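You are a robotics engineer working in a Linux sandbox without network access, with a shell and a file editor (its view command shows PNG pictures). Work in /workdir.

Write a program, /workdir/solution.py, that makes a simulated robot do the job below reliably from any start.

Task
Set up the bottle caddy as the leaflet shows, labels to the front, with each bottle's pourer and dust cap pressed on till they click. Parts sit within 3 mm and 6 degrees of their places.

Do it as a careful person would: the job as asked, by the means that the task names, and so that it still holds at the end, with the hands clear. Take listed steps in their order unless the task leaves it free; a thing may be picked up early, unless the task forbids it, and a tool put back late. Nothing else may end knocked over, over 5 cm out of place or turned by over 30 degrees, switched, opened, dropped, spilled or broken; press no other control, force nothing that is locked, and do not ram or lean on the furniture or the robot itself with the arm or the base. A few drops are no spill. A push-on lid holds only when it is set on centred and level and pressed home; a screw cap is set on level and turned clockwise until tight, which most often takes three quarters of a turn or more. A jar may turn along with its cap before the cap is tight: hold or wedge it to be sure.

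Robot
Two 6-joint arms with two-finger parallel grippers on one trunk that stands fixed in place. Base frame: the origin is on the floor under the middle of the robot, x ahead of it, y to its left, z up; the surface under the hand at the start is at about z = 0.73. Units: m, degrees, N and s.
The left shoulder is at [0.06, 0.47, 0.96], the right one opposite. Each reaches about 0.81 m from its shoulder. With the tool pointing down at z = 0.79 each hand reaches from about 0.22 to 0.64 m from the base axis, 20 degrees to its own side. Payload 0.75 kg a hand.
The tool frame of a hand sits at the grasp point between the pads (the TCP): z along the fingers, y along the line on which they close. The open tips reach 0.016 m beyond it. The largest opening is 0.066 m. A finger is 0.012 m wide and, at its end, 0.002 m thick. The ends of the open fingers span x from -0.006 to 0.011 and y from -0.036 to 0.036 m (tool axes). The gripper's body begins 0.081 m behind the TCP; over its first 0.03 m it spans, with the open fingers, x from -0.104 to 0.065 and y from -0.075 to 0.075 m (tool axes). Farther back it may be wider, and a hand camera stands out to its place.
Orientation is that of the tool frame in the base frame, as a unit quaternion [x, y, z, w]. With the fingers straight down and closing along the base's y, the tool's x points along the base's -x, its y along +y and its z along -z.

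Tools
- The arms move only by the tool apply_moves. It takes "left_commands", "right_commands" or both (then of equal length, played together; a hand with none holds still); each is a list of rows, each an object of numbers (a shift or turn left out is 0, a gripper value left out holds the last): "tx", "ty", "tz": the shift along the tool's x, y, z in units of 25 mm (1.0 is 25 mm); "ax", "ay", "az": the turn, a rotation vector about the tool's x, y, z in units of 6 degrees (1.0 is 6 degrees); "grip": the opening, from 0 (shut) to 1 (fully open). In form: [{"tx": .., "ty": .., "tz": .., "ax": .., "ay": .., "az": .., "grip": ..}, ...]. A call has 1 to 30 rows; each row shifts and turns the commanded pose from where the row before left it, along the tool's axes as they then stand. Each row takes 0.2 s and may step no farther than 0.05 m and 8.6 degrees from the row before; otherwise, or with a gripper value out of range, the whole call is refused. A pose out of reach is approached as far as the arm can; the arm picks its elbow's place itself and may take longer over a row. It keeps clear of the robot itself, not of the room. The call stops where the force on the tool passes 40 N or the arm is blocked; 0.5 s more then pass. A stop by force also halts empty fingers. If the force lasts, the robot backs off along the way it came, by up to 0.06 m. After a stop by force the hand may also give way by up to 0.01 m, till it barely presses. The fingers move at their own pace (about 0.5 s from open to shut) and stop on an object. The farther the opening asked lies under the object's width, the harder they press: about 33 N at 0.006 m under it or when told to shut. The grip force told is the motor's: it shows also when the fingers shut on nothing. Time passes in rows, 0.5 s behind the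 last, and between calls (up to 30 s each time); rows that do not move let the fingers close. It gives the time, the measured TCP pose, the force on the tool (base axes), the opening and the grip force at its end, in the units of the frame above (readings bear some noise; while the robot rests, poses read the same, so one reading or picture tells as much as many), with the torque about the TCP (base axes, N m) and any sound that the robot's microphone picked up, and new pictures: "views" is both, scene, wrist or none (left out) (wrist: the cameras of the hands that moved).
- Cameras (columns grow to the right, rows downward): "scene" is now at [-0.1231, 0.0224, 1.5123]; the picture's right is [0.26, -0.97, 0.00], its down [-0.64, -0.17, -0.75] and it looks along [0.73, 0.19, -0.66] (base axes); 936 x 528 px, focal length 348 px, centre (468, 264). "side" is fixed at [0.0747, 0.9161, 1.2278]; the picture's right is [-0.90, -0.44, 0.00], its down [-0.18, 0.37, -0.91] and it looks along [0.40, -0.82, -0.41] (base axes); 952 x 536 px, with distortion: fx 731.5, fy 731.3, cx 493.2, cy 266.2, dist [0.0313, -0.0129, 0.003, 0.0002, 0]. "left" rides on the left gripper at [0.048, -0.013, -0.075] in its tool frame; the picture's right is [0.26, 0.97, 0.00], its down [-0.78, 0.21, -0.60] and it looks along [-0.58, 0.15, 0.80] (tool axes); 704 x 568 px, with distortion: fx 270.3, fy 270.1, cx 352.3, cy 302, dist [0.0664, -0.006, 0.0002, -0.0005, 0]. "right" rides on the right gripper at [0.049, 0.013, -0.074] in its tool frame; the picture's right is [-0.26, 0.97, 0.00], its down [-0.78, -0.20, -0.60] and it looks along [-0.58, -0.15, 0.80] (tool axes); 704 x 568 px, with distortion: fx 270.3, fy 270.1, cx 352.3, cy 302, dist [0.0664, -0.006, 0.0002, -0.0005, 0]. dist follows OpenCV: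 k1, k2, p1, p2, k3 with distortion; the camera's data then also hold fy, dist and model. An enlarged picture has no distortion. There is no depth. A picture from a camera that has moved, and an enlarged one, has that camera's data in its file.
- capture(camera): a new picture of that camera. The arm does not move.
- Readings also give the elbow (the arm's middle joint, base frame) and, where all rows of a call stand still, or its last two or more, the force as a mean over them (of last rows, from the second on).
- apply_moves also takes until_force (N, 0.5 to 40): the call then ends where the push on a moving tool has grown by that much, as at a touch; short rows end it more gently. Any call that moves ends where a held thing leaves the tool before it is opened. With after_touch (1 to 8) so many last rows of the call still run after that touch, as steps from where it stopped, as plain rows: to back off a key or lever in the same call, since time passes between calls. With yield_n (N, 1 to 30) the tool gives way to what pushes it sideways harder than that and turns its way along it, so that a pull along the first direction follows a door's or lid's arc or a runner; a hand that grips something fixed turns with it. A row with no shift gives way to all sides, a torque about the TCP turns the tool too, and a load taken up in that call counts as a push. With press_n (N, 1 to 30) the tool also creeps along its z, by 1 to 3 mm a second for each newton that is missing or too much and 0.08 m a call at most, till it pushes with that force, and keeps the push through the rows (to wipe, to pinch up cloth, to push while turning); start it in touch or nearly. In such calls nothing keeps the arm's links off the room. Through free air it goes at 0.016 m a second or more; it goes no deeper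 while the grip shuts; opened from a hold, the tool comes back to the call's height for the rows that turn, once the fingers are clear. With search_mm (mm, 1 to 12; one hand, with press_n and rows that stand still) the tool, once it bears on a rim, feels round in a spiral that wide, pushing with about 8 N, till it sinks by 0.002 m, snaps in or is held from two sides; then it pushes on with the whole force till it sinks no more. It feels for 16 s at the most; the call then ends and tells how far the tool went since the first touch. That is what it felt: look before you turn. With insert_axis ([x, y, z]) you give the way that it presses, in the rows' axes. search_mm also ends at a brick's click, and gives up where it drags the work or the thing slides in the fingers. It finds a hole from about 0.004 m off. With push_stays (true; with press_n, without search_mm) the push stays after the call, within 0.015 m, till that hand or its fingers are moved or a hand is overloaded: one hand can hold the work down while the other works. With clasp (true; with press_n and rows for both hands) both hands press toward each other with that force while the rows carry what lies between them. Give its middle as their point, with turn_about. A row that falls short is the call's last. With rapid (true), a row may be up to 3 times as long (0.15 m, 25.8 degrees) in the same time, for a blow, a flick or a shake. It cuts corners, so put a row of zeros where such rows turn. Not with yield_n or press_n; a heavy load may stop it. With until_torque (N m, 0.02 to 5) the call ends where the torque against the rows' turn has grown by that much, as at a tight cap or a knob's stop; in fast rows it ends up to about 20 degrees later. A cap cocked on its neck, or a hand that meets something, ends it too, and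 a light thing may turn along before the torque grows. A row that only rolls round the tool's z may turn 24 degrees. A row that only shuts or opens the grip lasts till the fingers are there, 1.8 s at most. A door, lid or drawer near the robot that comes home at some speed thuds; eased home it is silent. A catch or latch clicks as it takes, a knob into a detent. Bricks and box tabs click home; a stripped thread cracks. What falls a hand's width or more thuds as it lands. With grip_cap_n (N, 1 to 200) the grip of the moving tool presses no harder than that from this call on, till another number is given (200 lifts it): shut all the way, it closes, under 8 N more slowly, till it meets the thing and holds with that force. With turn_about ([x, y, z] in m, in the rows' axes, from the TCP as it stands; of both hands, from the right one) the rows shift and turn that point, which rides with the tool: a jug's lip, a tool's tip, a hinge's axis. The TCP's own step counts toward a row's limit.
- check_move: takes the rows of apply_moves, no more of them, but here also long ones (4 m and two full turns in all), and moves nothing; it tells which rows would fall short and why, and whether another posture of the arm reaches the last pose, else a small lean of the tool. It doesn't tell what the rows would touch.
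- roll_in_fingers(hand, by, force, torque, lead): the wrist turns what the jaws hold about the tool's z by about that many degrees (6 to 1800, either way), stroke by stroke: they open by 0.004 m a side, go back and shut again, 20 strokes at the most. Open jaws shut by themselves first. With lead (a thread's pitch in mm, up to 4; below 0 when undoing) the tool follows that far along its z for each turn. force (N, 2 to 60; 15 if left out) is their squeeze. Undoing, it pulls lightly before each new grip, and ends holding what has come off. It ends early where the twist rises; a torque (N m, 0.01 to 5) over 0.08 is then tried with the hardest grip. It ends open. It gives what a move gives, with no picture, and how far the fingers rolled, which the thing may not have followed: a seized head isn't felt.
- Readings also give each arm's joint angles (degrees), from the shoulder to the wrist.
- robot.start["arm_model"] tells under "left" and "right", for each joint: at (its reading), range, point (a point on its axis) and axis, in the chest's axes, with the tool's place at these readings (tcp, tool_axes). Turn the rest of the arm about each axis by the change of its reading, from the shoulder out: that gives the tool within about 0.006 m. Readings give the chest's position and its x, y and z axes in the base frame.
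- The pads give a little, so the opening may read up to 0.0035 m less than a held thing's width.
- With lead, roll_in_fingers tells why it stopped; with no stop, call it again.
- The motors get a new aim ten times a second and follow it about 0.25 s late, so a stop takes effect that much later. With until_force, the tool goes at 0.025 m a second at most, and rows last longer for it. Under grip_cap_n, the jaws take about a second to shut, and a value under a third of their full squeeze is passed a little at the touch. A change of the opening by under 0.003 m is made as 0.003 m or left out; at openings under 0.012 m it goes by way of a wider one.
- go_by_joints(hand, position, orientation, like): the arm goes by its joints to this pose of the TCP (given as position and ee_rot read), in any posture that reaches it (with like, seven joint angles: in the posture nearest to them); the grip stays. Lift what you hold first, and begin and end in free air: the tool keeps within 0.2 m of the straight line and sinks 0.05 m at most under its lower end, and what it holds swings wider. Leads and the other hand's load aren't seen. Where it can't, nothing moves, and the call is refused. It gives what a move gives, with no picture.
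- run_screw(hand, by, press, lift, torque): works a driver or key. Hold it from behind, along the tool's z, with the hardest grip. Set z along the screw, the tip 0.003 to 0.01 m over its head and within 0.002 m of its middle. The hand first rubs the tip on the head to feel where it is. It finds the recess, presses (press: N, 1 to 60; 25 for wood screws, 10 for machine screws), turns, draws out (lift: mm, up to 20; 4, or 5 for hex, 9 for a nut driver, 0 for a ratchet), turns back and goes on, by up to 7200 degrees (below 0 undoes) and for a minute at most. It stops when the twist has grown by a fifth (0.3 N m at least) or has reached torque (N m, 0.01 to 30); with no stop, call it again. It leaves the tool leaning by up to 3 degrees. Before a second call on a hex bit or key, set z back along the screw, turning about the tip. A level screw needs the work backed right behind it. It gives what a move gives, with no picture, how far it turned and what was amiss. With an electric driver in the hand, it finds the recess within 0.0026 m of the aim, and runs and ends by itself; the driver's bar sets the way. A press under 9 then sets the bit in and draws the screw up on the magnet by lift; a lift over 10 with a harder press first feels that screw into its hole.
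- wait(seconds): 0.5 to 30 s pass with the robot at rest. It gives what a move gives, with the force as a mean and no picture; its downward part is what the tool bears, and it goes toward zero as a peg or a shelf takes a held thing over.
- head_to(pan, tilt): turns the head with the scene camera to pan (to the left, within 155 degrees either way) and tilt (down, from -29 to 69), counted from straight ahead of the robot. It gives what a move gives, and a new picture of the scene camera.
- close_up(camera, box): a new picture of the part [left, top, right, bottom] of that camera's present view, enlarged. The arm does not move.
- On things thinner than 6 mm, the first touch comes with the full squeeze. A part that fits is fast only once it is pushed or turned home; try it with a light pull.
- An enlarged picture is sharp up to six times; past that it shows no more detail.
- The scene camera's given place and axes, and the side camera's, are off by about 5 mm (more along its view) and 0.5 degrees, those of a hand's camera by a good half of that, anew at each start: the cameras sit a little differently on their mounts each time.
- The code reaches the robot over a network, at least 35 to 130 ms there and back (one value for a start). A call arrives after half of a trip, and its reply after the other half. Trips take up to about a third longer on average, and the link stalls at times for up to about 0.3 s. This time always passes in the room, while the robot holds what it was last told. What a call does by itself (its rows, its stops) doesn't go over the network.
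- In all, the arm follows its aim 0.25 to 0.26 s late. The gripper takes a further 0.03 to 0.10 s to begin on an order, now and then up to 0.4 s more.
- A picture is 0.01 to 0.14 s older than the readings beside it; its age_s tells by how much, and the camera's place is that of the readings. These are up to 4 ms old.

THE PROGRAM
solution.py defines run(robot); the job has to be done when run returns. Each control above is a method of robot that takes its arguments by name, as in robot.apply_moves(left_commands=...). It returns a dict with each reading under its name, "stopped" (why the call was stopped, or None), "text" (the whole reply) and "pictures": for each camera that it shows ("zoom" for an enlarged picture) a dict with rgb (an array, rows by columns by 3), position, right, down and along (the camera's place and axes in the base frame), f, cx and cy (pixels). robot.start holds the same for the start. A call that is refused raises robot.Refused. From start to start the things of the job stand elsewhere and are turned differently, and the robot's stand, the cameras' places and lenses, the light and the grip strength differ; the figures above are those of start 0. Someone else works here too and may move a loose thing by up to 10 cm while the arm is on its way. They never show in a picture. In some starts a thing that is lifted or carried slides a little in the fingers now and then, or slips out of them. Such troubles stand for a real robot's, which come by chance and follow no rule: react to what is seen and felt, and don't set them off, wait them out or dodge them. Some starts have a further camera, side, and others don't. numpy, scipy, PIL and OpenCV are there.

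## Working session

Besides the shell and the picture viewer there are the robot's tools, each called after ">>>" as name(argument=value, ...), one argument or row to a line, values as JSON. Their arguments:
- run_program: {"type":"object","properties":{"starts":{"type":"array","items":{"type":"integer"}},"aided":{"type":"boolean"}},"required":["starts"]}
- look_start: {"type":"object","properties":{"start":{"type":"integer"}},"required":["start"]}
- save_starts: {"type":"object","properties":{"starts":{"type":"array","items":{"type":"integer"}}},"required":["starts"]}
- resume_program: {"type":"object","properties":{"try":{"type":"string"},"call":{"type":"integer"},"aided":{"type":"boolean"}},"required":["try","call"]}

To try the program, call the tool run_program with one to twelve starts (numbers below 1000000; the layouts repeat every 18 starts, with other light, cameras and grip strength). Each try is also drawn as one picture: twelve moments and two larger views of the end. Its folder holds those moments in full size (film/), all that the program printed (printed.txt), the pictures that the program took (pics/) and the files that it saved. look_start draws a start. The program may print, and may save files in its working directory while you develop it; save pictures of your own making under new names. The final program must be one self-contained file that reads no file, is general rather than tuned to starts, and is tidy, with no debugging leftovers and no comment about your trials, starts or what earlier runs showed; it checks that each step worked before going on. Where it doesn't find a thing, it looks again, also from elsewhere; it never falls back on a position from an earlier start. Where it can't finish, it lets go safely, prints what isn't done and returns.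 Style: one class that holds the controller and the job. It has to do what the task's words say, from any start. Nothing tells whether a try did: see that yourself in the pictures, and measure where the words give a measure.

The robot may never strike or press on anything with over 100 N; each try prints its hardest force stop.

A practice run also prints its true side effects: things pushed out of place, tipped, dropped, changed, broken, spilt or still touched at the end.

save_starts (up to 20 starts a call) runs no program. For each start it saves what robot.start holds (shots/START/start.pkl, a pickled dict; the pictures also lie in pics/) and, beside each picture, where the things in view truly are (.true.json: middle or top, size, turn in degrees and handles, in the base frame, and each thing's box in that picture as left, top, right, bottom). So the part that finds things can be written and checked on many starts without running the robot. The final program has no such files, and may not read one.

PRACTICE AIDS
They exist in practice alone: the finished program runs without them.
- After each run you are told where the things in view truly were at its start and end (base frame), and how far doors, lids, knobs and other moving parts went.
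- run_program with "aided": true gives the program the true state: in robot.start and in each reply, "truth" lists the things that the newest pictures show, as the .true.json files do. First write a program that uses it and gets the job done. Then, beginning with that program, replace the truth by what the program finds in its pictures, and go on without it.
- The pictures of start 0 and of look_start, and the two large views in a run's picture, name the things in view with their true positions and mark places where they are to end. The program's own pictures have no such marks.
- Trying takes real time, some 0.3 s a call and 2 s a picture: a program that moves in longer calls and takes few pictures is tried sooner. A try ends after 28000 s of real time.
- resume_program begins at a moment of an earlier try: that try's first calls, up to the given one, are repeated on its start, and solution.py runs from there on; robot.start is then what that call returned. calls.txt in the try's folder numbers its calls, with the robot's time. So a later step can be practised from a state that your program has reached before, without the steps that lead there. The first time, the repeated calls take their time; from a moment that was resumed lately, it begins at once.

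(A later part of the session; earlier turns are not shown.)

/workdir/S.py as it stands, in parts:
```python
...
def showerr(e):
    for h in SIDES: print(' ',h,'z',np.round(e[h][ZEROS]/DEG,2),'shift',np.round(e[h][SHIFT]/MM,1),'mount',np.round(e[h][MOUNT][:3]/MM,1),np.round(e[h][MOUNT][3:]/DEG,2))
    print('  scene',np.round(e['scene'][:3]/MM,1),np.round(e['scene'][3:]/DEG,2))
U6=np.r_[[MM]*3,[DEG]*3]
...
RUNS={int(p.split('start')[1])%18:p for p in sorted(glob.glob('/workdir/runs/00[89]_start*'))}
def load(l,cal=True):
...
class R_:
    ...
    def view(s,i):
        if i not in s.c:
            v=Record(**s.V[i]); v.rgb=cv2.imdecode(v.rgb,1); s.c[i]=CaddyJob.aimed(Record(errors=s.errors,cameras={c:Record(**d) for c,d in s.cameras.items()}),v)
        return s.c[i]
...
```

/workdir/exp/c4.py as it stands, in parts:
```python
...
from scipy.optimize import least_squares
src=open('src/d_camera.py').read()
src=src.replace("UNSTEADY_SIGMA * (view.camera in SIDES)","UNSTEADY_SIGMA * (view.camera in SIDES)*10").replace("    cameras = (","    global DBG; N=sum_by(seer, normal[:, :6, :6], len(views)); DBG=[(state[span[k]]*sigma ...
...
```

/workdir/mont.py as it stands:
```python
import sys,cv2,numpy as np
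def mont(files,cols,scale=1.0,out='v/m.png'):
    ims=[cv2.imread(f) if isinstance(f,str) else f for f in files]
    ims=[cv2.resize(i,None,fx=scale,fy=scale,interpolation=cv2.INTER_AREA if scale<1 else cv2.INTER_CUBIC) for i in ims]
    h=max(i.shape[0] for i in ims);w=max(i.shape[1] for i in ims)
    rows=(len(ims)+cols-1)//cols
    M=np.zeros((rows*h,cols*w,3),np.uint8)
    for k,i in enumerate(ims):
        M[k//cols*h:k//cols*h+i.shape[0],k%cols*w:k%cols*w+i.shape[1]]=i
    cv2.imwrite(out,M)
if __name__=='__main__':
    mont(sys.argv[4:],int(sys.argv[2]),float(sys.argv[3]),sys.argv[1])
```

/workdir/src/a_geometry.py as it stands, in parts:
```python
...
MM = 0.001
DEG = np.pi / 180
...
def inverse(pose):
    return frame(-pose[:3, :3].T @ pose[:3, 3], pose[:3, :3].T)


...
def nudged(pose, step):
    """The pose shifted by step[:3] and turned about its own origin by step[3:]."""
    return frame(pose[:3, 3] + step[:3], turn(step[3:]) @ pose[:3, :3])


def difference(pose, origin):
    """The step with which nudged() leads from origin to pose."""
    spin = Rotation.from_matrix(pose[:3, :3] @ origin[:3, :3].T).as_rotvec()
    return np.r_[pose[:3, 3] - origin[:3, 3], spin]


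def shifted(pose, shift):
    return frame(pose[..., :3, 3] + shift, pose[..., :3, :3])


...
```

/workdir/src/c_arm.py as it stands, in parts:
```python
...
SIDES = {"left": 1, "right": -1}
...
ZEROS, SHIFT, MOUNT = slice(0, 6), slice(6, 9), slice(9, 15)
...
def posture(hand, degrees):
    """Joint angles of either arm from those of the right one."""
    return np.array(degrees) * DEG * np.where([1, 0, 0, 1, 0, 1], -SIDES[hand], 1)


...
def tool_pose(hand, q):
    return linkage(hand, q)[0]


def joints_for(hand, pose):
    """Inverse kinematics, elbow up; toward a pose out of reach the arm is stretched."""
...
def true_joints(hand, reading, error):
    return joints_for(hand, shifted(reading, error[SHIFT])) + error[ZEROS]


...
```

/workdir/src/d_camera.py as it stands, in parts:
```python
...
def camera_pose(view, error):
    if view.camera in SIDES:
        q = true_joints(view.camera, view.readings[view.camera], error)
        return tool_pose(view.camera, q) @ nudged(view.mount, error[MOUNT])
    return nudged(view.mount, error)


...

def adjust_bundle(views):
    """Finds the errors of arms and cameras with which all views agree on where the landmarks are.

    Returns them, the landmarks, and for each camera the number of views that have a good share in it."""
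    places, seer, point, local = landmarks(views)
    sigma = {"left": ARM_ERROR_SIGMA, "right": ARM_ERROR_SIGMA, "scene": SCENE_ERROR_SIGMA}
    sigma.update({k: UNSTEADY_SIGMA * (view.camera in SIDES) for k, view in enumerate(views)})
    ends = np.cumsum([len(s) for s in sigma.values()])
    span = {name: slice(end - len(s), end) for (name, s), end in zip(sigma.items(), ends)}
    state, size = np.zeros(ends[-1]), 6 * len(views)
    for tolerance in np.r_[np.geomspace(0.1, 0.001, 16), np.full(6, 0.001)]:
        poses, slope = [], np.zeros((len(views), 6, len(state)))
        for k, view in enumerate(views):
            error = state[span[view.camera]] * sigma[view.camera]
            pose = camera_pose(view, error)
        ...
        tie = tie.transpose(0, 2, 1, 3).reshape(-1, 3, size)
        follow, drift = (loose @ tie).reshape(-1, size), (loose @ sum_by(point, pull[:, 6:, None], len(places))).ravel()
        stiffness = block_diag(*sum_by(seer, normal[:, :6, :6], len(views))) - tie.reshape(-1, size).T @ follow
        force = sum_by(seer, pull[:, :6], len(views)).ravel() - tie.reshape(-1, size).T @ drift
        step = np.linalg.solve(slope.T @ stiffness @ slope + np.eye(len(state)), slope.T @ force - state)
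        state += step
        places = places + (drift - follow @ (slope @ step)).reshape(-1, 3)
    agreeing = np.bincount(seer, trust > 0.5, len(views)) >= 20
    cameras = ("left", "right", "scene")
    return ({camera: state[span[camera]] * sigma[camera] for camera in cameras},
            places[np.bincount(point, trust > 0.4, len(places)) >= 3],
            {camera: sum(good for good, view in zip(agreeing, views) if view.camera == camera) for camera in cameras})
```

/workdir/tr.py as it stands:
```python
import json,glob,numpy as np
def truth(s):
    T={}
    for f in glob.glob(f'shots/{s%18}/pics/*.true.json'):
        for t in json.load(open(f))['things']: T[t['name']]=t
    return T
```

```bash
cd /workdir && sed -n 331,700p src/h_*.py; cat exp/dev.py exp/e8.py
```

```text
        """Finds the things whose places aren't known; as long as a needed one is missing, a hand looks from elsewhere."""
        self.unread = []
        for lookout in itertools.chain([None], self.lookouts()):
            if lookout:
                obstacles = self.obstacles() + UNEXPLORED[:1 if self.leaflet.pose is not None else 2]
                options = [option for hand in SIDES for option in vantages(self.cameras[hand], *lookout, self.solids(), obstacles)
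                           if not self.arms[hand].held]
                if not options:
                    continue
                _, hand, q = max(options, key=lambda option: option[0])
                self.grip(hand, WIDEST)
                self.travel(hand, q, obstacles)
                views = views + [self.look(hand)]
                self.park(hand, obstacles)
            for thing in self.things:
                if thing.pose is None and not self.holding(thing):
                    self.note(thing, self.find(thing, views))
            if all(thing.pose is not None or self.holding(thing) for thing in needed):
                return

    def survey(self, needed):
        """Checks with the scene camera that all things still are where they were, and searches for those that aren't."""
        for hand in SIDES:
            self.park(hand, self.obstacles())
        views, needed = [self.look("scene", zone) for zone in SURVEY_ZONES], list(needed)
        for thing in [thing for thing in self.things if thing.pose is not None]:
            if thing.pose is not None:
                found = fit(views, thing.shape, thing.pose, resting_doubt(thing.shape, thing.pose, 1.5), self.solids(thing))
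                if found and found.sight > 0.5 and found.merit < 1:
                    self.note(thing, None)
            needed.append(thing)
        views, self.clues = views + self.clues, []
        self.search(views, needed)

    def confirm(self, hand, thing, views, shift_mm):
        """Measures anew where a thing is that the hand has come up to."""
        shape = thing.shape
        found = best_fit(views, shape, look_alikes(shape, thing.pose), shift_mm, self.solids(thing))
        self.note(thing, found and found.pose)
        if not found:
            self.clues = [self.look(hand)]
            raise Setback(f"the {thing.name} isn't where it was")

    # ------------------------------------------------------------ handling parts

    def holding(self, thing):
        """The hand that holds the thing, if one does."""
        return next((hand for hand, arm in self.arms.items() if arm.held and arm.held.thing is thing), None)

    def check_grip(self, hand):
        arm = self.arms[hand]
        if arm.held and self.gap(hand) < arm.held.shape.grasp.width - 6 * MM:
            name, arm.held, arm.load = arm.held.thing.name, None, 0.0
            raise Setback(f"the {name} isn't in the fingers")

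    def check_hold(self, hand, views):
        """Measures how the part sits in the fingers: as it was taken, or slid along and turned about the pads."""
        self.check_grip(hand)
        held, tool = self.arms[hand].held, self.tool(hand)
        pose = tool @ held.pose
        to_origin = lever(pose[:3, 3] - carry(tool, held.shape.grasp.pads))
        doubts = [spread((0.8, 0.4, 0.8), (0.4, 0.8, 0.4), tool[:3, :3]) + spread(0, (0, 0, 2), pose[:3, :3]),
                  spread((4, 0.4, 4), (0.4, 9, 0.4), tool[:3, :3]) + spread(0, (0, 0, 8), pose[:3, :3])]
        firm, slid = (fit(views, held.shape, pose, to_origin @ doubt @ to_origin.T, self.solids(held.thing)) for doubt in doubts)
        found = slid if not firm or slid and slid.match > firm.match + 0.05 else firm
        if found:
            held.pose = inverse(tool) @ found.pose

    def pick(self, thing, goals, skip):
        """Takes a part with a grip that leads on to one of the goals. Returns where to bring it next."""
        shape, up = thing.shape, hover_height(thing.shape) * EZ
        legs = list(transfers(shape, thing.pose, goals, self.obstacles(thing)))
        if not legs:
            raise Setback(f"no grip brings the {thing.name} to its place")
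        leg, planned = legs[min(skip, len(legs) - 1)], squared(shape, thing.pose)
        hand, arm = leg.hand, self.arms[leg.hand]
        self.grip(hand, shape.grasp.opening)
        self.travel(hand, joints_for(hand, shifted(leg.take, up)), self.obstacles())
        self.confirm(hand, thing, self.close_looks([hand, "scene"], (shape, thing.pose)), 3)
        take = squared(shape, thing.pose) @ inverse(leg.held.pose)
        change = difference(squared(shape, thing.pose), planned)
        if np.linalg.norm(change[:3]) > 8 * MM or np.linalg.norm(change[3:]) > 15 * DEG:
            raise Setback(f"the {thing.name} needs another grip")
        aim = self.descend(hand, take, shape.grasp.pads, 0.7 * MM)
        self.grip(hand, 0)
        grip = inverse(self.tool(hand)) @ squared(shape, thing.pose)
        if abs(self.gap(hand) + 1.3 * MM - shape.grasp.width) > 3.5 * MM:
            raise Setback(f"the fingers missed the {thing.name}")
        arm.held = Record(thing=thing, shape=shape, pose=shifted(grip, -carry(grip, shape.grasp.point)[1] * EY))
        arm.load = 2.0 if shape.kind == "bottle" else 0.0
        self.note(thing, None)
        thing.clicked = thing.was_seated = False
        self.slide(hand, shifted(take, up), 4 * MM)
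        self.check_hold(hand, self.close_looks([hand], (shape, self.tool(hand) @ arm.held.pose)))
        return leg.stop

    def bring(self, hand, stops):
        """Carries the held part to hover over one of the stops. Returns that stop and the tool's pose for it."""
        arm = self.arms[hand]
        for stop, tool in ways_down(hand, arm.held, stops, arm.target, self.obstacles()):
            goal = joints_for(hand, shifted(tool, hover_height(arm.held.shape) * EZ))
            if find_route(hand, arm.target, goal, self.gap(hand), arm.held, self.obstacles()) is not None:
                self.travel(hand, goal, self.obstacles())
                return stop, tool
        raise Setback(f"the {arm.held.thing.name} can't be brought there as it is held")

    def line_up(self, hand, stops=None):
        """Hovers with the held part over its seat, or over one of the stops, as both are seen to be from there."""
        held = self.arms[hand].held
        thing, base = held.thing, held.thing.base
        for _ in range(4):
            stop, tool = self.bring(hand, stops or [self.seat(thing)])
            planned = tool @ held.pose
            subjects = [(held.shape, self.tool(hand) @ held.pose)] + ([] if stops else [(base.shape, base.pose)])
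            views = self.close_looks([hand, "scene"], *subjects)
            self.check_hold(hand, views)
            if not stops:
                self.confirm(hand, base, views, 1.5)
                planned = self.seat(thing) @ inverse(stop) @ planned
            change = difference(planned @ inverse(held.pose), tool)
            if np.linalg.norm(change[:3]) < 5 * MM and np.linalg.norm(change[3:]) < 4 * DEG:
                return planned
        raise Setback(f"the {thing.name} doesn't keep still in the fingers")

    def enter(self, hand, aim, depth):
        """Lowers the held part into its seat, feeling around where it catches on the rim. aim is the tool's pose there."""
        held = self.arms[hand].held
        tip, entry = held.pose[:3, 3], held.shape.entry

        def height():
            self.check_grip(hand)
            return carry(self.tool(hand), tip)[2] - depth

        for offset in np.vstack([np.zeros(3), 1.5 * MM * spokes(4), 3 * MM * spokes(6)]):
            self.slide(hand, shifted(aim, offset + (entry - 10 * MM) * EZ), 2.5 * MM)
            if height() < entry - 5 * MM:
                break
            self.slide(hand, shifted(aim, offset + (entry + 3 * MM) * EZ))
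        else:
            raise Setback(f"the {held.thing.name} doesn't enter its seat")
        for beyond in (0, 3 * MM, 6 * MM):
            self.slide(hand, shifted(aim, offset - beyond * EZ), 2.5 * MM)
            if height() > 1.5 * MM - beyond:
                break
        if height() > 5 * MM:
            raise Setback(f"the {held.thing.name} sticks above its seat")

    def press(self, hand, point):
        """Pushes straight down, harder and harder, until there is a click; then eases off. Tells whether there was one."""
        arm, q = self.arms[hand], self.joints(hand)
        start, trim = carry(self.tool(hand), point), np.zeros(6)
        for force in np.arange(12, 39, 2.0):
            if "snap" in self.heard:
                break
            self.drive(hand, [q + trim + weight_torques(hand, q, force, 0) / STIFFNESS])
            miss = start - carry(self.tool(hand), point)
            if miss[2] > 7 * MM or np.linalg.norm(miss[:2]) > 6 * MM or np.linalg.norm(self.reply[f"{hand}_force"]) > 37:
                break
            trim += 0.7 * self.correction(hand, point, miss * (1, 1, 0), 1)
        q = self.joints(hand)
        arm.target, arm.trimmed, arm.trim, arm.trend = q, q, np.zeros(6), np.zeros(6)
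        self.drive(hand, [q + weight_torques(hand, q, share * force, 0) / STIFFNESS for share in (0.7, 0.4, 0.15)])
        return "snap" in self.heard

    def let_go(self, hand):
        """Opens the fingers, rises clear of the part, and looks whether it stands as it was left."""
        arm, tool = self.arms[hand], self.tool(hand)
        held, arm.held, arm.load = arm.held, None, 0.0
        self.grip(hand, held.shape.grasp.opening)
        self.slide(hand, shifted(tool, hover_height(held.shape) * EZ))

    def set_down(self, hand, stops):
        """Leaves the held part on the table."""
        held = self.arms[hand].held
        pose = self.line_up(hand, stops)
        tool, point = pose @ inverse(held.pose), held.pose[:3, 3]
        aim = self.descend(hand, shifted(tool, 4 * MM * EZ), point, 1.2 * MM)
        self.slide(hand, shifted(aim, -7 * MM * EZ), 2 * MM)
        self.note(held.thing, pose)
        self.let_go(hand)
        self.confirm(hand, held.thing, self.close_looks([hand, "scene"], (held.shape, pose)), 3)

    def insert(self, hand):
        """Puts the held part on its seat; a pourer or a cap is pressed on in the same grip."""
        held = self.arms[hand].held
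        thing, pose = held.thing, self.line_up(hand)
        tool, tip, above = pose @ inverse(held.pose), held.pose[:3, 3], (held.shape.entry + 4 * MM) * EZ
        aim = self.descend(hand, shifted(tool, above), tip, 0.5 * MM)
        self.heard = ""
        self.enter(hand, shifted(aim, -above), pose[2, 3])
        clicked = thing.base is not self.caddy and self.press(hand, held.shape.grasp.pads)
        self.note(thing, self.seat(thing))
        self.let_go(hand)
        thing.clicked, thing.was_seated = clicked and "pop" not in self.heard, True
        self.inspect(hand, thing)

    def inspect(self, hand, thing):
        """Looks whether a part is on its seat."""
        views = self.close_looks([hand, "scene"], (thing.shape, thing.pose), (thing.base.shape, thing.base.pose))
        self.confirm(hand, thing.base, views, 1.5)
        self.confirm(hand, thing, views, 1.5)

    def press_home(self, thing):
        """Presses a pourer or cap that sits loosely on its seat with the fingertips: on the collar, or on the top."""
        shape, seat = thing.shape, self.seat(thing)
        gap, top = (14 * MM, 35 * MM) if shape.kind == "pourer" else (0, 24 * MM)
        tilts = np.arange(-54, 55, 6)[:, None] * DEG
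        axes, tips = tool_axes(HEADINGS, tilts), (16 * EZ + (2.5 + 5 * np.sign(tilts)) * EX) * MM
        tools = frame(carry(seat, top * EZ) - np.einsum("thij,tj->thi", axes, tips), axes)
        costs = np.array([tool_costs(hand, shape, tools, self.obstacles(thing)) for hand in SIDES])
        if not np.isfinite(costs.min()):
            raise Setback(f"no hand gets at the {thing.name} to press it")
        side, tilt, heading = np.unravel_index(costs.argmin(), costs.shape)
        hand, tool, up = list(SIDES)[side], tools[tilt, heading], hover_height(shape) * EZ
        self.grip(hand, shape.grasp.opening)
        self.travel(hand, joints_for(hand, shifted(tool, up)), self.obstacles())
        self.inspect(hand, thing)
        tool = shifted(tool, thing.pose[:3, 3] - seat[:3, 3])
        aim = self.descend(hand, shifted(tool, 5 * MM * EZ), tips[tilt], 0.6 * MM)
        self.grip(hand, gap)
        self.heard = ""
        self.slide(hand, shifted(aim, -7 * MM * EZ), 2 * MM)
        thing.clicked = self.press(hand, tips[tilt])
        self.slide(hand, shifted(tool, 6 * MM * EZ))
        self.grip(hand, shape.grasp.opening)
        self.slide(hand, shifted(tool, up))
        self.inspect(hand, thing)

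    def back_off(self):
        """After a setback: frees empty fingers, and lifts the hands straight out of whatever they are close to."""
        for hand, arm in self.arms.items():
            with contextlib.suppress(Setback):
                self.check_grip(hand)
            with contextlib.suppress(Setback):
                if not arm.held and self.reply[f"{hand}_grasp_force"] > 3:
                    self.grip(hand, self.gap(hand) + 16 * MM)
                if abs(arm.target - posture(hand, PARK)).max() > 5 * DEG:
                    self.slide(hand, tool_pose(hand, raised(hand, arm.target, self.tool(hand)[2, 3] + 45 * MM, 0)))

    # ------------------------------------------------------------ the steps

    def move(self, thing, goals=None, skip=0):
        """Brings a part one leg nearer to its seat, or to one of the goals."""
        seat = self.seat(thing)
        stop = seat if self.holding(thing) else self.pick(thing, goals or [seat], skip)
        hand = self.holding(thing)
        arm = self.arms[hand]
        if not ways_down(hand, arm.held, [stop], arm.target, self.obstacles()) or stop is seat and goals:
            self.put_aside(hand)
        elif stop is seat:
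            self.insert(hand)
        else:
            self.set_down(hand, [stop])

    def put_aside(self, hand):
        """Leaves the held part on any free spot of the table."""
        self.set_down(hand, [stop for stop, _ in relay_stops(self.arms[hand].held.shape, True, self.obstacles())])

    def done(self, thing):
        return thing.seated and (thing.base is self.caddy or thing.clicked)

    def shut_in(self):
        """The parts that can be taken now, but no longer once the bottles stand in the caddy with all that goes on them."""
        towers = [part for bottle in self.steps[0] for part in placed(TOWER + bottle.shape.solids, self.seat(bottle))]
        return [thing for step in self.steps[1:] for thing in step if thing.pose is not None and not thing.seated
                and grasp_costs(thing.shape, thing.pose, self.obstacles(thing, *self.steps[0]) + towers).min()
                > grasp_costs(thing.shape, thing.pose, self.obstacles(thing)).min() + RELAY_COST]

    def advance(self, thing):
        """Does the next thing that a part needs."""
        for hand, arm in self.arms.items():
            if arm.held and (arm.held.thing is not thing or thing.setbacks % 3 == 2):
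                return self.put_aside(hand)
        if thing.shape.kind == "bottle" and not thing.setbacks:
            for other in self.shut_in():
                return self.move(other, [frame(spot) for spot in free_spots(self.obstacles())])
        return self.press_home(thing) if thing.seated else self.move(thing, skip=3 * (thing.setbacks // 2))

    def next_part(self):
        """The part to see to next: of the first step that isn't complete, and one that hasn't been given up."""
        for step in self.steps:
            due = [thing for thing in step if not self.done(thing)]
            if due:
                def rank(thing):
                    return thing.setbacks // 2, self.seat(thing)[1, 3] * (1 if thing.base is self.caddy else -1)

                return min((thing for thing in due if thing.setbacks < MOST_SETBACKS and thing.base.pose is not None),
                           key=rank, default=None)
        return None

    def work(self):
        self.search(self.calibrate(), self.things)
        thing = self.caddy
        for _ in range(MOST_ROUNDS):
            try:
                self.survey([self.caddy, thing])
                thing = self.next_part()
                if not thing:
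                    return
                if thing.pose is None and not self.holding(thing):
                    raise Setback(f"the {thing.name} isn't found")
                self.advance(thing)
            except Setback as setback:
                print(f"Trying again: {setback}.")
                thing.setbacks += 1
                self.back_off()

    def run(self):
        try:
            self.work()
        except Setback as setback:
            print(f"Giving up: {setback}.")
        for hand, arm in self.arms.items():
            with contextlib.suppress(Setback):
                if arm.held:
                    self.put_aside(hand)
                self.park(hand, self.obstacles())
        undone = [thing.name for step in self.steps for thing in step if not self.done(thing)]
        print(f"Not done: {', '.join(undone)}." if undone else "The caddy is set up.")


def run(robot):
    CaddyJob(robot).run()

import pickle,time,re,traceback,sys
np.set_printoptions(suppress=True,linewidth=200,precision=1,sign=' ')
U6=np.r_[[MM]*3,[DEG]*3]
NAMES={'caddy':'bottle caddy','holder':'pourer holder','leaflet':'leaflet','green bottle':'square vermouth bottle','red bottle':'square red bitter bottle','yellow bottle':'square pimento dram bottle','large measure':'large thimble measure','small measure':'small thimble measure',**{c+' pourer':c+' pourer' for c in('green','red','yellow')},**{c+' cap':c+' dust cap' for c in('green','red','yellow')}}
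def pack(v):
    d=dict(vars(v)); d['screens']=[]; d['rgb']=cv2.imencode('.jpg',v.rgb,[cv2.IMWRITE_JPEG_QUALITY,95,cv2.IMWRITE_JPEG_SAMPLING_FACTOR,cv2.IMWRITE_JPEG_SAMPLING_FACTOR_444])[1]; return d
D=Record(V=[],log=[],fits=[],lines=[],depth=0,T={},n=0,t=0,states=[],job=None)
def f1(v): return '['+' '.join('%.1f'%x for x in np.ravel(v))+']'
def say(*a): D.lines.append(f'{D.n:4d} {D.t:5.0f} '+' '*D.depth+' '.join(f1(x) if isinstance(x,np.ndarray) else '%.2f'%x if isinstance(x,(float,np.floating)) else str(x) for x in a))
class Spy:
    def __init__(s,r): s.r=r; s.start=r.start; s.Refused=r.Refused
    def __getattr__(s,k):
        def f(**a):
            o=getattr(s.r,k)(**a); D.n+=1; D.t=o.get('time_s',D.t)
            for t in o.get('truth') or []: D.T[t['name']]=dict(t,call=D.n)
            D.log.append((D.n,k,{x:y for x,y in o.items() if x not in('pictures','truth')}))
            for x in('heard','stopped'):
                if o.get(x): say('>>',x,o[x])
            return o
        return f
_fit=fit
def fit(views,shape,expected,doubt,screens):
    r=_fit(views,shape,expected,doubt,screens); j=D.job
    n=next((t.name for t in j.things if t.shape is shape),'plain bottle'); f=sys._getframe(1)
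    while f.f_code.co_name not in('confirm','check_hold','survey','find','level','inspect','glance'): f=f.f_back
    why=f.f_code.co_name; why=f.f_back.f_back.f_code.co_name if why=='confirm' else why
    D.fits.append(dict(call=D.n,name=n,why=why,views=[v.id for v in views],expected=expected,doubt=doubt,r=r and vars(r),things={**{t.name:t.pose for t in j.things if t.pose is not None},**{a.held.thing.name:j.tool(h)@a.held.pose for h,a in j.arms.items() if a.held}},truth=D.T.get(NAMES.get(n))))
    if why not in('survey','find','level','glance') or (why in('survey','glance') and r and r.merit<1):
        t=D.T.get(NAMES.get(n)); tx=['true-fit',(np.array(t['centre'])-carry(r.pose,shape.middle))/MM,'yaw %.0f tilt %.0f'%(wrap(t['yaw']*DEG-np.arctan2(r.pose[1,0],r.pose[0,0]))/DEG*(shape.turns>0),t['tilt'])] if t and r and D.n-t['call']<3 else []
        say('fit#%d'%(len(D.fits)-1),why,n,*([difference(r.pose,expected)/U6,'m',r.match,'t',r.tint,'s',r.sight] if r else ['none']),*tx)
    return r
def traced(name,quiet=False):
    inner=getattr(CaddyJob,name)
    def f(s,*a,**k):
        if not quiet: say(name,*[x if isinstance(x,str) else x.name for x in a if isinstance(x,str) or hasattr(x,'name')])
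        D.depth+=not quiet
        try: return inner(s,*a,**k)
        except Setback as e:
            if not hasattr(e,'said'): e.said=1; say('!! SETBACK',e)
            raise
        finally: D.depth-=not quiet
    setattr(CaddyJob,name,f)
for _n in('pick','insert','set_down','press_home','put_aside','back_off','enter','press'): traced(_n)
for _n in('confirm','advance','survey','calibrate'): traced(_n,True)
class J(CaddyJob):
    def look(s,*a):
        v=super().look(*a); v.id=len(D.V); v.call=D.n; D.V.append(pack(v)); return v
    def find(s,t,views):
        n=len(D.fits); p=super().find(t,views); r=next((f['r'] for f in D.fits[n:] if f['r'] and f['r']['pose'] is p),None)
        say('find',t.name,f'#{n}-{len(D.fits)}',*(['NONE'] if p is None else [p[:3,3]/MM,'up',p[2,2],'m',r and r['match'],'t',r and r['tint']])); return p
    def settle(s,h,pose,point,*a,**k):
        n=D.n; r=super().settle(h,pose,point,*a,**k); say('settle',D.n-n,(carry(s.tool(h),point)-carry(pose,point))/MM,difference(s.tool(h),pose)[3:]/DEG,'tilt %.0f'%(np.arctan2(-pose[2,0],-pose[2,2])/DEG),'q3 %.0f'%(s.joints(h)[2]/DEG)); return r
    def drive(s,h,*a,**k):
        super().drive(h,*a,**k); f=sys._getframe(1)
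        while f.f_code.co_name in('follow','slide'): f=f.f_back
        w=f.f_code.co_name; arm=s.arms[h]
        if w=='press': say('at',(carry(s.tool(h),f.f_locals['point'])-f.f_locals['start'])/MM,'push',f.f_locals.get('force'),'F',np.array(s.reply[h+'_force']),'gap',s.gap(h)/MM)
        if w=='enter': say('at',((s.tool(h)@arm.held.pose)[:3,3]-s.seat(arm.held.thing)[:3,3])/MM,'F',np.array(s.reply[h+'_force']),'gap',s.gap(h)/MM)
    def grip(s,h,g):
        super().grip(h,g)
        if g==0: say('shut',s.gap(h)/MM,s.reply[h+'_grasp_force'])
    def survey(s,*a):
        D.states.append(dict(call=D.n,things={t.name:{k:v for k,v in vars(t).items() if k not in('shape','base')} for t in s.things},span=list(s.span),arms={h:{k:(v.copy() if hasattr(v,'copy') else v) for k,v in vars(a).items() if k!='held'} for h,a in s.arms.items()}))
        return super().survey(*a)
def run(robot):
    t0=time.time(); j=D.job=J(Spy(robot))
    try: j.run()
    except Exception: say(traceback.format_exc()); print(traceback.format_exc()[-700:])
    print('calls',D.n,'sim',D.t,'real',round(time.time()-t0),'cpu',round(time.process_time()))
    open('log.txt','w').write('\n'.join(D.lines)+'\n')
    pickle.dump(dict(V=D.V,log=D.log,fits=D.fits,states=D.states,errors=j.errors,cameras={c:pack(v) for c,v in j.cameras.items()}),open('data.pkl','wb'))
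def run(robot):
    j=D.job=J(Spy(robot)); rng=np.random.default_rng(0)
    for h in SIDES: j.swing(h,posture(h,PARK))
    j.cameras["scene"]=make_view(j.call("head_to",pan=0,tilt=50)["pictures"]["scene"],"scene",j.reply)
    [j.look('scene',z) for z in SURVEY_ZONES]
    for h in SIDES:
        P=list(CALIBRATION_POSTURES)
        for q1,q4,q5,q6 in((25,0,98,20),(55,0,60,40),(50,-50,85,-30)):
            P+=[(q1,75-(q3+11)/2-2,q3,q4,q5,q6) for q3 in(52,45,40,36,33,30,27,24,19)]
        for p in P:
            try: j.travel(h,posture(h,p),FIXTURES+UNEXPLORED); j.look(h)
            except Setback as e: print(p,str(e)[:40]); j.swing(h,posture(h,PARK))
        j.swing(h,posture(h,PARK))
    pickle.dump(dict(V=D.V,log=D.log,errors=j.errors,cameras={c:pack(v) for c,v in j.cameras.items()}),open('data.pkl','wb'))
```

```bash
cd /workdir && cat exp/k5.py; ls exp; cat runs/013_start*/printed.txt | head -20; cat u.py | head -30; cat py
```

```text
from S import *
np.set_printoptions(precision=1)
for run in('012_start3','012_start22'):
  r=R_(run); showerr(r.errors); n=0
  for k,f in enumerate(r.fits):
    if f['why']=='line_up' and f['name']=='caddy' and n<7:
        n+=1; f=r.fit(k); v=f.V[0]; h=v.camera; o=[o for c,_,o in r.log[:f.call] if h+'_position' in o][-1]
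        q=posture(h,np.delete(o[h+'_joint angles'],2)); e=r.errors[h]
        a=fit(f.V[:1],f.shape,f.expected,spread(7,1),f.screens); a=fit(f.V[:1],f.shape,a.pose,spread(2,.5),f.screens); b=fit(f.V[1:],f.shape,f.expected,resting_doubt(f.shape,f.expected,3,.1),f.screens)
        tool=tool_pose(h,true_joints(h,v.readings[h],e)); true=b.pose@inverse(a.pose)@tool
        print(k,h[0],q/DEG,'FK-read',difference(tool_pose(h,q),v.readings[h])/U6,'true-own',difference(true,tool)/U6,round(a.match,2))
b1.py
b2.py
b3.py
b4.py
c1.py
c2.py
c3.py
c4.py
c5.py
d1.py
d2.py
d3.py
d4.py
d5.py
dev.py
e1.py
e2.py
e3.py
e4.py
e5.py
e6.py
e7.py
e8.py
f1.py
f1s.py
f2.py
fit0.py
i1.py
i2.py
i3.py
i4.py
k1.py
k2.py
k3.py
k4.py
k5.py
l1.py
lib0.py
p1.py
p2.py
s1.py
s2.py
s3.py
sfm.py
import numpy as np,cv2,json,pickle
from mont import mont
np.set_printoptions(suppress=True,linewidth=200,precision=4)
def loadpic(base):
    p={k:(np.array(v) if isinstance(v,list) else v) for k,v in json.load(open(base+'.json')).items()}
    p['rgb']=cv2.imread(base+'.png')[:,:,::-1].copy(); return p
def bgr(x): return np.ascontiguousarray(x[:,:,::-1])
#!/bin/bash
OMP_NUM_THREADS=1 OPENBLAS_NUM_THREADS=1 PYTHONPATH=/workdir:$PYTHONPATH exec python3 "$@"
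```

```bash
cd /workdir && cat > exp/k6.py <<'E'
from S import *
import sys
src=open('src/d_camera.py').read()
src=src[src.index('def adjust_bundle'):].replace("UNSTEADY_SIGMA * (view.camera in SIDES)","UNSTEADY_SIGMA * (view.camera in SIDES) * view.free").replace("    cameras = (","    global OFF; OFF=[state[span[k]]*sigma[k] for k in range(len(views))]\n    cameras = (")
exec(src)
np.set_printoptions(precision=1)
for s in sys.argv[1:]:
    r=R_('013_start'+s); V=[r.view(i) for i in range(len(r.V))]
    for v in V:
        v.free=1
        if v.camera in SIDES:
            o=[o for c,_,o in r.log[:v.call] if v.camera+'_position' in o][-1]; v.q=posture(v.camera,np.delete(o[v.camera+'_joint angles'],2))
            v.free=60 if v.q[2]<50*DEG else 1
    e,P,n=adjust_bundle(V)
    out=[]
    for v,o in zip(V,OFF):
        if v.camera in SIDES:
            h=v.camera; c=camera_pose(v,e[h]); tool=tool_pose(h,true_joints(h,v.readings[h],e[h])); out.append(dict(h=h,q=v.q,read=v.readings[h],own=tool,true=nudged(c,o)@inverse(c)@tool,free=v.free))
    pickle.dump((e,out),open(f'runs/013_start{s}/sweep.pkl','wb'))
E
(./py exp/k6.py 3 8 & ./py exp/k6.py 10 12; wait) 2>&1 | tail; cat > exp/k7.py <<'E'
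from S import *
np.set_printoptions(precision=1)
for s in (3,8,10,12):
    e,out=pickle.load(open(f'runs/013_start{s}/sweep.pkl','rb')); print(s); showerr(e)
    for o in out:
        if o['free']>1 and s==3 and o['h']=='left': print(o['h'][0],o['q']/DEG,difference(o['true'],o['own'])/U6)
E
./py exp/k7.py
```

```text
3
  left z [ 0.2 -0.5  0.2 -0.7 -4.6 -1.3] shift [-10.2  -2.9   0.3] mount [ 0.3  0.9 -1.3] [ 0.2  0.1 -0. ]
  right z [-1.4 -0.3 -0.3  4.   1.4  1.4] shift [ 6.7 -6.5  0.2] mount [ 0.6  1.9 -3.7] [-0.1  0.  -0. ]
  scene [-1.  -2.9 -1. ] [ 0.3 -0.6 -0.3]
l [-50.9  47.8  39.3 -28.   84.8 -65.7] [ 0.1  0.8  0.1  0.   0.1 -0. ]
l [-67.   53.7  42.4  66.2 103.9  -9.5] [ 0.2  0.  -0.5 -0.   0.   0. ]
l [-60.   54.2  38.3  57.1  82.2 116.3] [-0.7  0.  -1.2  0.  -0.1  0. ]
l [ -38.    46.    30.7   -0.2   79.5 -149.9] [ 4.3  2.5 -0.5 -0.1  0.1  0.1]
l [-25.   45.4  44.2  -0.3  98.9 -19.9] [-0.7  1.  -1.  -0.2 -0.  -0.1]
l [-25.2  48.   38.9  -0.3  99.  -20. ] [ 1.2  0.9 -0.3 -0.1 -0.   0.1]
l [-25.3  50.6  33.9  -0.3  99.4 -20.1] [ 3.8  2.4 -0.4 -0.1 -0.   0. ]
l [-25.3  51.7  31.7  -0.2  98.6 -20.1] [ 5.2  2.5 -0.4 -0.1 -0.1  0.1]
l [-25.3  52.6  29.6  -0.3  98.1 -20.1] [ 6.2  2.8 -0.4 -0.  -0.1  0.2]
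l [-25.4  54.6  25.7  -0.2  98.6 -20.1] [ 8.5  3.8 -0.  -0.  -0.1  0.3]
l [-25.3  56.2  22.5  -0.2  98.9 -20.2] [10.3  4.3 -0.  -0.  -0.1  0.3]
l [-25.3  58.3  18.3  -0.2  98.2 -19.9] [12.2  4.4  0.2 -0.  -0.   0.4]
l [-55.1  45.8  43.2  -0.1  60.8 -40.3] [-0.3  0.2  0.1 -0.   0.1 -0.1]
l [-55.1  48.   38.7  -0.   60.4 -40.3] [-0.3  0.1  0.2 -0.   0.1 -0.1]
l [-55.1  50.4  34.2  -0.   60.9 -40.3] [-0.6  0.7 -0.4 -0.   0.  -0. ]
l [-55.1  51.5  31.7   0.1  60.9 -40.3] [-0.8  0.9 -0.5 -0.   0.  -0. ]
l [-55.3  53.8  27.3   0.1  61.4 -40.5] [ 2.3  1.9 -0.3 -0.   0.   0. ]
l [-55.3  55.4  24.1   0.2  61.4 -40.6] [ 5.2  2.1 -0.1 -0.   0.   0.1]
l [-55.2  57.4  20.1   0.1  62.  -40.5] [ 9.   2.6 -0.   0.  -0.1  0.3]
l [-55.   60.4  14.1  -0.   62.4 -40.5] [ 8.  -0.5  0.7  0.  -0.   0.2]
l [-50.   45.3  44.2  50.1  85.5  30.5] [-0.3 -0.2 -1.  -0.  -0.   0. ]
l [-50.   47.7  39.5  50.2  85.6  30.7] [-0.9  0.2 -0.9 -0.1 -0.   0. ]
l [-50.   50.3  34.2  50.2  86.1  31.2] [-1.1  0.3 -1.4 -0.1  0.   0. ]
l [-50.   51.2  32.3  50.2  85.4  30.6] [-0.7  0.5 -1.5 -0.1  0.   0. ]
l [-50.1  53.   28.9  50.1  85.4  30.3] [ 2.   1.4 -1.3 -0.1  0.   0.1]
l [-49.9  54.9  24.7  49.9  86.   31.2] [ 5.6  2.5 -1.1 -0.1 -0.   0.2]
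l [-50.   55.5  23.8  50.2  85.   30.2] [ 6.1  2.4 -1.  -0.1 -0.   0.2]
l [-49.8  59.7  15.2  49.9  86.2  31.8] [10.5  2.2  0.2  0.  -0.2  0.3]
8
  left z [-0.9  0.1  0.2  2.3  0.3  4.4] shift [ 4.5 -1.3  4.2] mount [ 2.9  3.3 -3.7] [ 0.1 -0.1  0. ]
  right z [ 0.3  0.3 -0.  -1.3  1.1 -0.7] shift [4.2 0.9 4.6] mount [3.  0.9 2.8] [ 0.   0.1 -0. ]
  scene [ 8.4  3.3 -0. ] [ 0.4 -0.7 -0. ]
10
  left z [ 0.1  0.1 -0.2 -0.6 -0.1 -0.7] shift [0.2 1.5 0.7] mount [-0.9 -0.1 -0. ] [-0. -0. -0.]
  right z [ 0.1 -0.   0.2 -0.4  0.3  1.1] shift [3.  1.1 0.9] mount [ 0.1 -3.2 -0.4] [-0.1 -0.   0. ]
  scene [-1.6 -0.6 -1.3] [-0.  0. -0.]
12
  left z [ 0.4 -0.1  0.1 -2.5 -0.5 -0.9] shift [-0.9  3.5  0.2] mount [ 2.   2.6 -4.5] [ 0.2 -0.2 -0. ]
  right z [-0.6  0.3 -0.8  0.9  2.3 -3.2] shift [-0.6  0.1 -3.7] mount [ 1.9 -0.7 -3.4] [-0.3  0.3 -0. ]
  scene [-0.7  4.6  2.8] [ 0.6  0.4 -0. ]
```

```bash
cd /workdir && cat > exp/k7.py <<'E'
from S import *
np.set_printoptions(precision=1)
for s,h in ((3,'left'),(3,'right'),(8,'left'),(8,'right'),(12,'left')):
    e,out=pickle.load(open(f'runs/013_start{s}/sweep.pkl','rb')); sh=e[h][SHIFT]; print(s,h,sh/MM)
    for o in out:
        if o['free']>1 and o['h']==h:
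            d=difference(o['true'],o['own'])[:3]; dq=joints_for(h,shifted(o['read'],sh))-joints_for(h,o['read']); dq2=joints_for(h,shifted(o['read'],sh+d))-joints_for(h,o['read'])
            if abs(dq[2])>2.5*DEG: print(' q1 %.0f q3 %.1f need %.1f got %.1f'%(o['q'][0]/DEG,o['q'][2]/DEG,dq[2]/DEG,dq2[2]/DEG),d/MM,'lost %.2f'%(-d@sh/(sh@sh)))
print([np.round(np.linalg.norm(pickle.load(open(RUNS[l]+'/err.pkl','rb'))[0][h][SHIFT][:2])/MM).item() for l in RUNS for h in SIDES])
E
./py exp/k7.py
```

```text
3 left [-10.2  -2.9   0.3]
 q1 -51 q3 39.3 need 2.8 got 3.2 [0.1 0.8 0.1] lost 0.03
 q1 -38 q3 30.7 need 5.5 got 4.2 [ 4.3  2.5 -0.5] lost 0.45
 q1 -25 q3 44.2 need 4.7 got 5.5 [-0.7  1.  -1. ] lost -0.03
 q1 -25 q3 38.9 need 5.5 got 5.1 [ 1.2  0.9 -0.3] lost 0.13
 q1 -25 q3 33.9 need 6.4 got 4.7 [ 3.8  2.4 -0.4] lost 0.41
 q1 -25 q3 31.7 need 6.8 got 4.0 [ 5.2  2.5 -0.4] lost 0.53
 q1 -25 q3 29.6 need 7.5 got 3.8 [ 6.2  2.8 -0.4] lost 0.64
 q1 -25 q3 25.7 need 8.7 got 2.5 [ 8.5  3.8 -0. ] lost 0.86
 q1 -25 q3 22.5 need 10.0 got 0.8 [10.3  4.3 -0. ] lost 1.04
 q1 -25 q3 18.3 need 12.0 got -5.1 [12.2  4.4  0.2] lost 1.21
 q1 -55 q3 34.2 need 2.8 got 3.6 [-0.6  0.7 -0.4] lost -0.03
 q1 -55 q3 31.7 need 3.1 got 4.3 [-0.8  0.9 -0.5] lost -0.05
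 q1 -55 q3 27.3 need 3.7 got 4.0 [ 2.3  1.9 -0.3] lost 0.26
 q1 -55 q3 24.1 need 4.5 got 3.1 [ 5.2  2.1 -0.1] lost 0.52
 q1 -55 q3 20.1 need 5.8 got 0.9 [ 9.   2.6 -0. ] lost 0.88
 q1 -55 q3 14.1 need 11.6 got 0.0 [ 8.  -0.5  0.7] lost 0.71
 q1 -50 q3 44.2 need 2.5 got 2.8 [-0.3 -0.2 -1. ] lost -0.03
 q1 -50 q3 39.5 need 2.9 got 3.6 [-0.9  0.2 -0.9] lost -0.07
 q1 -50 q3 34.2 need 3.5 got 4.6 [-1.1  0.3 -1.4] lost -0.08
 q1 -50 q3 32.3 need 3.8 got 4.8 [-0.7  0.5 -1.5] lost -0.05
 q1 -50 q3 28.9 need 4.3 got 4.6 [ 2.   1.4 -1.3] lost 0.22
 q1 -50 q3 24.7 need 5.4 got 3.9 [ 5.6  2.5 -1.1] lost 0.58
 q1 -50 q3 23.8 need 5.6 got 3.5 [ 6.1  2.4 -1. ] lost 0.62
 q1 -50 q3 15.2 need 9.7 got -4.1 [10.5  2.2  0.2] lost 1.00
3 right [ 6.7 -6.5  0.2]
 q1 25 q3 39.1 need -2.7 got -2.6 [-0.3  0.3  0.2] lost 0.05
 q1 25 q3 35.6 need -3.2 got -3.8 [ 0.6  0.3 -0. ] lost -0.03
 q1 25 q3 31.8 need -3.8 got -4.4 [ 0.5  0.2 -0.3] lost -0.02
 q1 25 q3 28.4 need -4.7 got -7.0 [1.  0.8 0.2] lost -0.01
 q1 25 q3 24.2 need -7.4 got -9.6 [ 0.5  0.2 -0.2] lost -0.03
 q1 25 q3 20.0 need -9.1 got -9.1 [ 1.2  0.4 -0.5] lost -0.06
 q1 25 q3 15.9 need -4.4 got -4.4 [3.  0.9 0.6] lost -0.17
 q1 55 q3 17.3 need 3.5 got 2.1 [0.2 0.3 0.7] lost 0.01
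8 left [ 4.5 -1.3  4.2]
 q1 -51 q3 40.4 need -3.9 got -3.6 [0.3 0.8 0.2] lost -0.03
 q1 -67 q3 42.0 need -2.7 got -2.6 [ 0.5  0.3 -0. ] lost -0.05
 q1 -60 q3 38.7 need -3.5 got -3.4 [ 0.6  0.4 -0.1] lost -0.04
 q1 -38 q3 32.3 need -7.0 got -6.7 [ 0.   0.1 -0.5] lost 0.06
 q1 -25 q3 44.6 need -4.0 got -3.6 [-0.5  0.2 -0. ] lost 0.07
 q1 -25 q3 39.8 need -4.7 got -4.5 [0.  1.2 0.8] lost -0.04
 q1 -25 q3 35.3 need -5.8 got -5.7 [0.  0.8 0.6] lost -0.04
 q1 -25 q3 32.2 need -7.0 got -6.5 [-0.3  0.6  0.6] lost 0.00
 q1 -25 q3 29.5 need -8.6 got -8.2 [-0.2  0.5  0.7] lost -0.03
 q1 -25 q3 26.4 need -15.4 got -10.8 [-0.6  0.8  0.5] lost 0.04
 q1 -25 q3 20.5 need -9.2 got -9.2 [ 2.1 -0.5  1.5] lost -0.41
 q1 -25 q3 18.1 need -5.5 got -5.5 [ 2.  -0.9  2.3] lost -0.50
 q1 -55 q3 44.0 need -3.3 got -3.5 [0.3 0.  0.2] lost -0.05
 q1 -55 q3 39.7 need -3.9 got -4.0 [ 0.4  0.2 -0. ] lost -0.03
 q1 -55 q3 34.5 need -4.9 got -4.6 [ 0.2  0.4 -0.3] lost 0.03
 q1 -55 q3 33.0 need -5.3 got -4.9 [ 0.1  0.4 -0.2] lost 0.02
 q1 -55 q3 29.1 need -7.1 got -7.0 [0.4 0.4 0.1] lost -0.04
 q1 -55 q3 25.3 need -13.8 got -13.8 [ 0.1  0.4 -0.1] lost 0.02
 q1 -55 q3 21.5 need -10.4 got -10.4 [ 1.3 -0.9  0.8] lost -0.26
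 q1 -55 q3 15.0 need -3.9 got -3.9 [ 1.9 -1.6  0.7] lost -0.33
 q1 -50 q3 44.6 need -3.4 got -3.5 [-0.3 -0.1  0.6] lost -0.04
 q1 -50 q3 38.7 need -4.3 got -4.4 [-0.1 -0.   0.5] lost -0.04
 q1 -50 q3 34.6 need -5.2 got -5.0 [-0.4 -0.   0.4] lost 0.00
 q1 -50 q3 31.4 need -6.2 got -6.0 [-0.1  0.2  0.3] lost -0.01
 q1 -50 q3 26.9 need -9.6 got -9.4 [0.1 0.3 0.2] lost -0.02
 q1 -50 q3 24.4 need -13.0 got -13.0 [ 1.  -0.7  0.6] lost -0.20
 q1 -50 q3 22.3 need -11.3 got -11.3 [ 1.2 -1.   0.6] lost -0.23
 q1 -50 q3 19.1 need -7.8 got -7.8 [ 1.7 -1.6  0.8] lost -0.34
8 right [4.2 0.9 4.6]
 q1 51 q3 40.6 need -3.6 got -3.4 [-0.3 -0.2  0.1] lost 0.03
 q1 60 q3 38.5 need -3.2 got -2.8 [-0.1 -0.4 -0.2] lost 0.04
 q1 38 q3 31.6 need -6.8 got -6.3 [-0.3 -0.2  0. ] lost 0.04
 q1 25 q3 43.9 need -3.8 got -4.2 [0.4 0.1 0.4] lost -0.09
 q1 25 q3 39.6 need -4.5 got -4.8 [0.  0.6 0.4] lost -0.06
 q1 25 q3 34.4 need -5.7 got -5.6 [-0.3  0.3  0.2] lost 0.00
 q1 25 q3 32.2 need -6.4 got -5.7 [-0.5 -0.1 -0.1] lost 0.07
 q1 25 q3 28.8 need -8.7 got -7.4 [-0.4 -0.2 -0.4] lost 0.09
 q1 25 q3 25.4 need -14.7 got -12.2 [-0.5 -0.2 -0.2] lost 0.07
 q1 25 q3 23.8 need -13.2 got -13.2 [0.3 0.4 0.2] lost -0.06
 q1 25 q3 16.1 need -4.9 got -4.9 [1.1 0.7 0.6] lost -0.20
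 q1 55 q3 43.7 need -3.1 got -3.0 [-0.  -0.1 -0.1] lost 0.02
 q1 55 q3 38.5 need -3.8 got -3.6 [-0.1 -0.1  0. ] lost 0.02
 q1 55 q3 34.1 need -4.7 got -4.8 [0.1 0.  0.2] lost -0.03
 q1 55 q3 30.3 need -5.9 got -5.4 [-0.4 -0.2  0.3] lost 0.02
 q1 55 q3 28.1 need -6.9 got -6.2 [-0.3 -0.1 -0.1] lost 0.05
 q1 55 q3 26.3 need -9.1 got -7.8 [-0.3 -0.3 -0. ] lost 0.04
 q1 55 q3 24.1 need -13.0 got -13.0 [-0.2 -0.3 -0.1] lost 0.03
 q1 55 q3 16.1 need -5.9 got -5.9 [0.7 1.2 0.5] lost -0.16
 q1 50 q3 44.7 need -3.2 got -3.0 [-0.1 -0.2  0.1] lost 0.01
 q1 50 q3 38.8 need -3.9 got -3.8 [-0.1 -0.2  0.3] lost -0.02
 q1 50 q3 33.8 need -5.0 got -4.7 [-0.2 -0.2  0. ] lost 0.02
 q1 50 q3 31.3 need -5.8 got -5.5 [-0.1 -0.3  0.2] lost -0.00
 q1 50 q3 28.2 need -7.9 got -7.4 [-0.1 -0.4  0.4] lost -0.03
 q1 50 q3 23.5 need -12.4 got -12.4 [0.5 0.4 0.8] lost -0.15
 q1 50 q3 20.0 need -9.1 got -9.1 [1.  0.9 0.8] lost -0.21
 q1 50 q3 15.7 need -4.6 got -4.6 [1.  0.9 0.8] lost -0.22
12 left [-0.9  3.5  0.2]
 q1 -60 q3 38.7 need 2.5 got 2.4 [0.3 0.  0.4] lost 0.01
 q1 -25 q3 25.8 need 2.8 got 2.8 [-0.  -0.1 -0.1] lost 0.01
 q1 -25 q3 23.0 need 3.3 got 3.3 [ 0.  -0.  -0.2] lost 0.02
 q1 -25 q3 15.6 need 7.9 got 5.9 [ 0.7 -0.3  0. ] lost 0.14
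 q1 -55 q3 34.1 need 2.8 got 2.6 [-0.  -0.1  0.6] lost 0.02
 q1 -55 q3 32.2 need 3.0 got 3.3 [-0.   0.6  0.7] lost -0.19
 q1 -55 q3 29.7 need 3.3 got 3.6 [-0.3  0.2  0.3] lost -0.08
 q1 -55 q3 25.4 need 4.0 got 4.2 [-0.4  0.1  0.5] lost -0.07
 q1 -55 q3 21.8 need 5.0 got 5.3 [-0.2  0.4  0.6] lost -0.14
 q1 -55 q3 17.1 need 7.8 got 7.2 [-0.3 -0.5  0.5] lost 0.09
 q1 -50 q3 35.7 need 2.5 got 2.6 [-0.1  0.1  0.1] lost -0.04
 q1 -50 q3 32.8 need 2.8 got 3.0 [-0.   0.2 -0.1] lost -0.05
 q1 -50 q3 29.3 need 3.2 got 3.2 [-0.  -0.   0.1] lost 0.00
 q1 -50 q3 25.9 need 4.0 got 4.1 [ 0.1  0.2 -0.1] lost -0.03
 q1 -50 q3 22.6 need 4.7 got 4.5 [ 0.1 -0.1  0.2] lost 0.03
 q1 -50 q3 15.3 need 7.5 got 5.5 [ 0.6 -0.7  0.5] lost 0.23
[7.0, 3.0, 4.0, 6.0, 7.0, 5.0, 12.0, 5.0, 5.0, 4.0, 6.0, 2.0, 8.0, 5.0, 3.0, 3.0, 6.0, 5.0, 3.0, 2.0, 3.0, 3.0, 1.0, 9.0, 3.0, 3.0, 1.0, 1.0, 7.0, 4.0, 4.0, 2.0, 3.0, 4.0, 7.0, 10.0]
```

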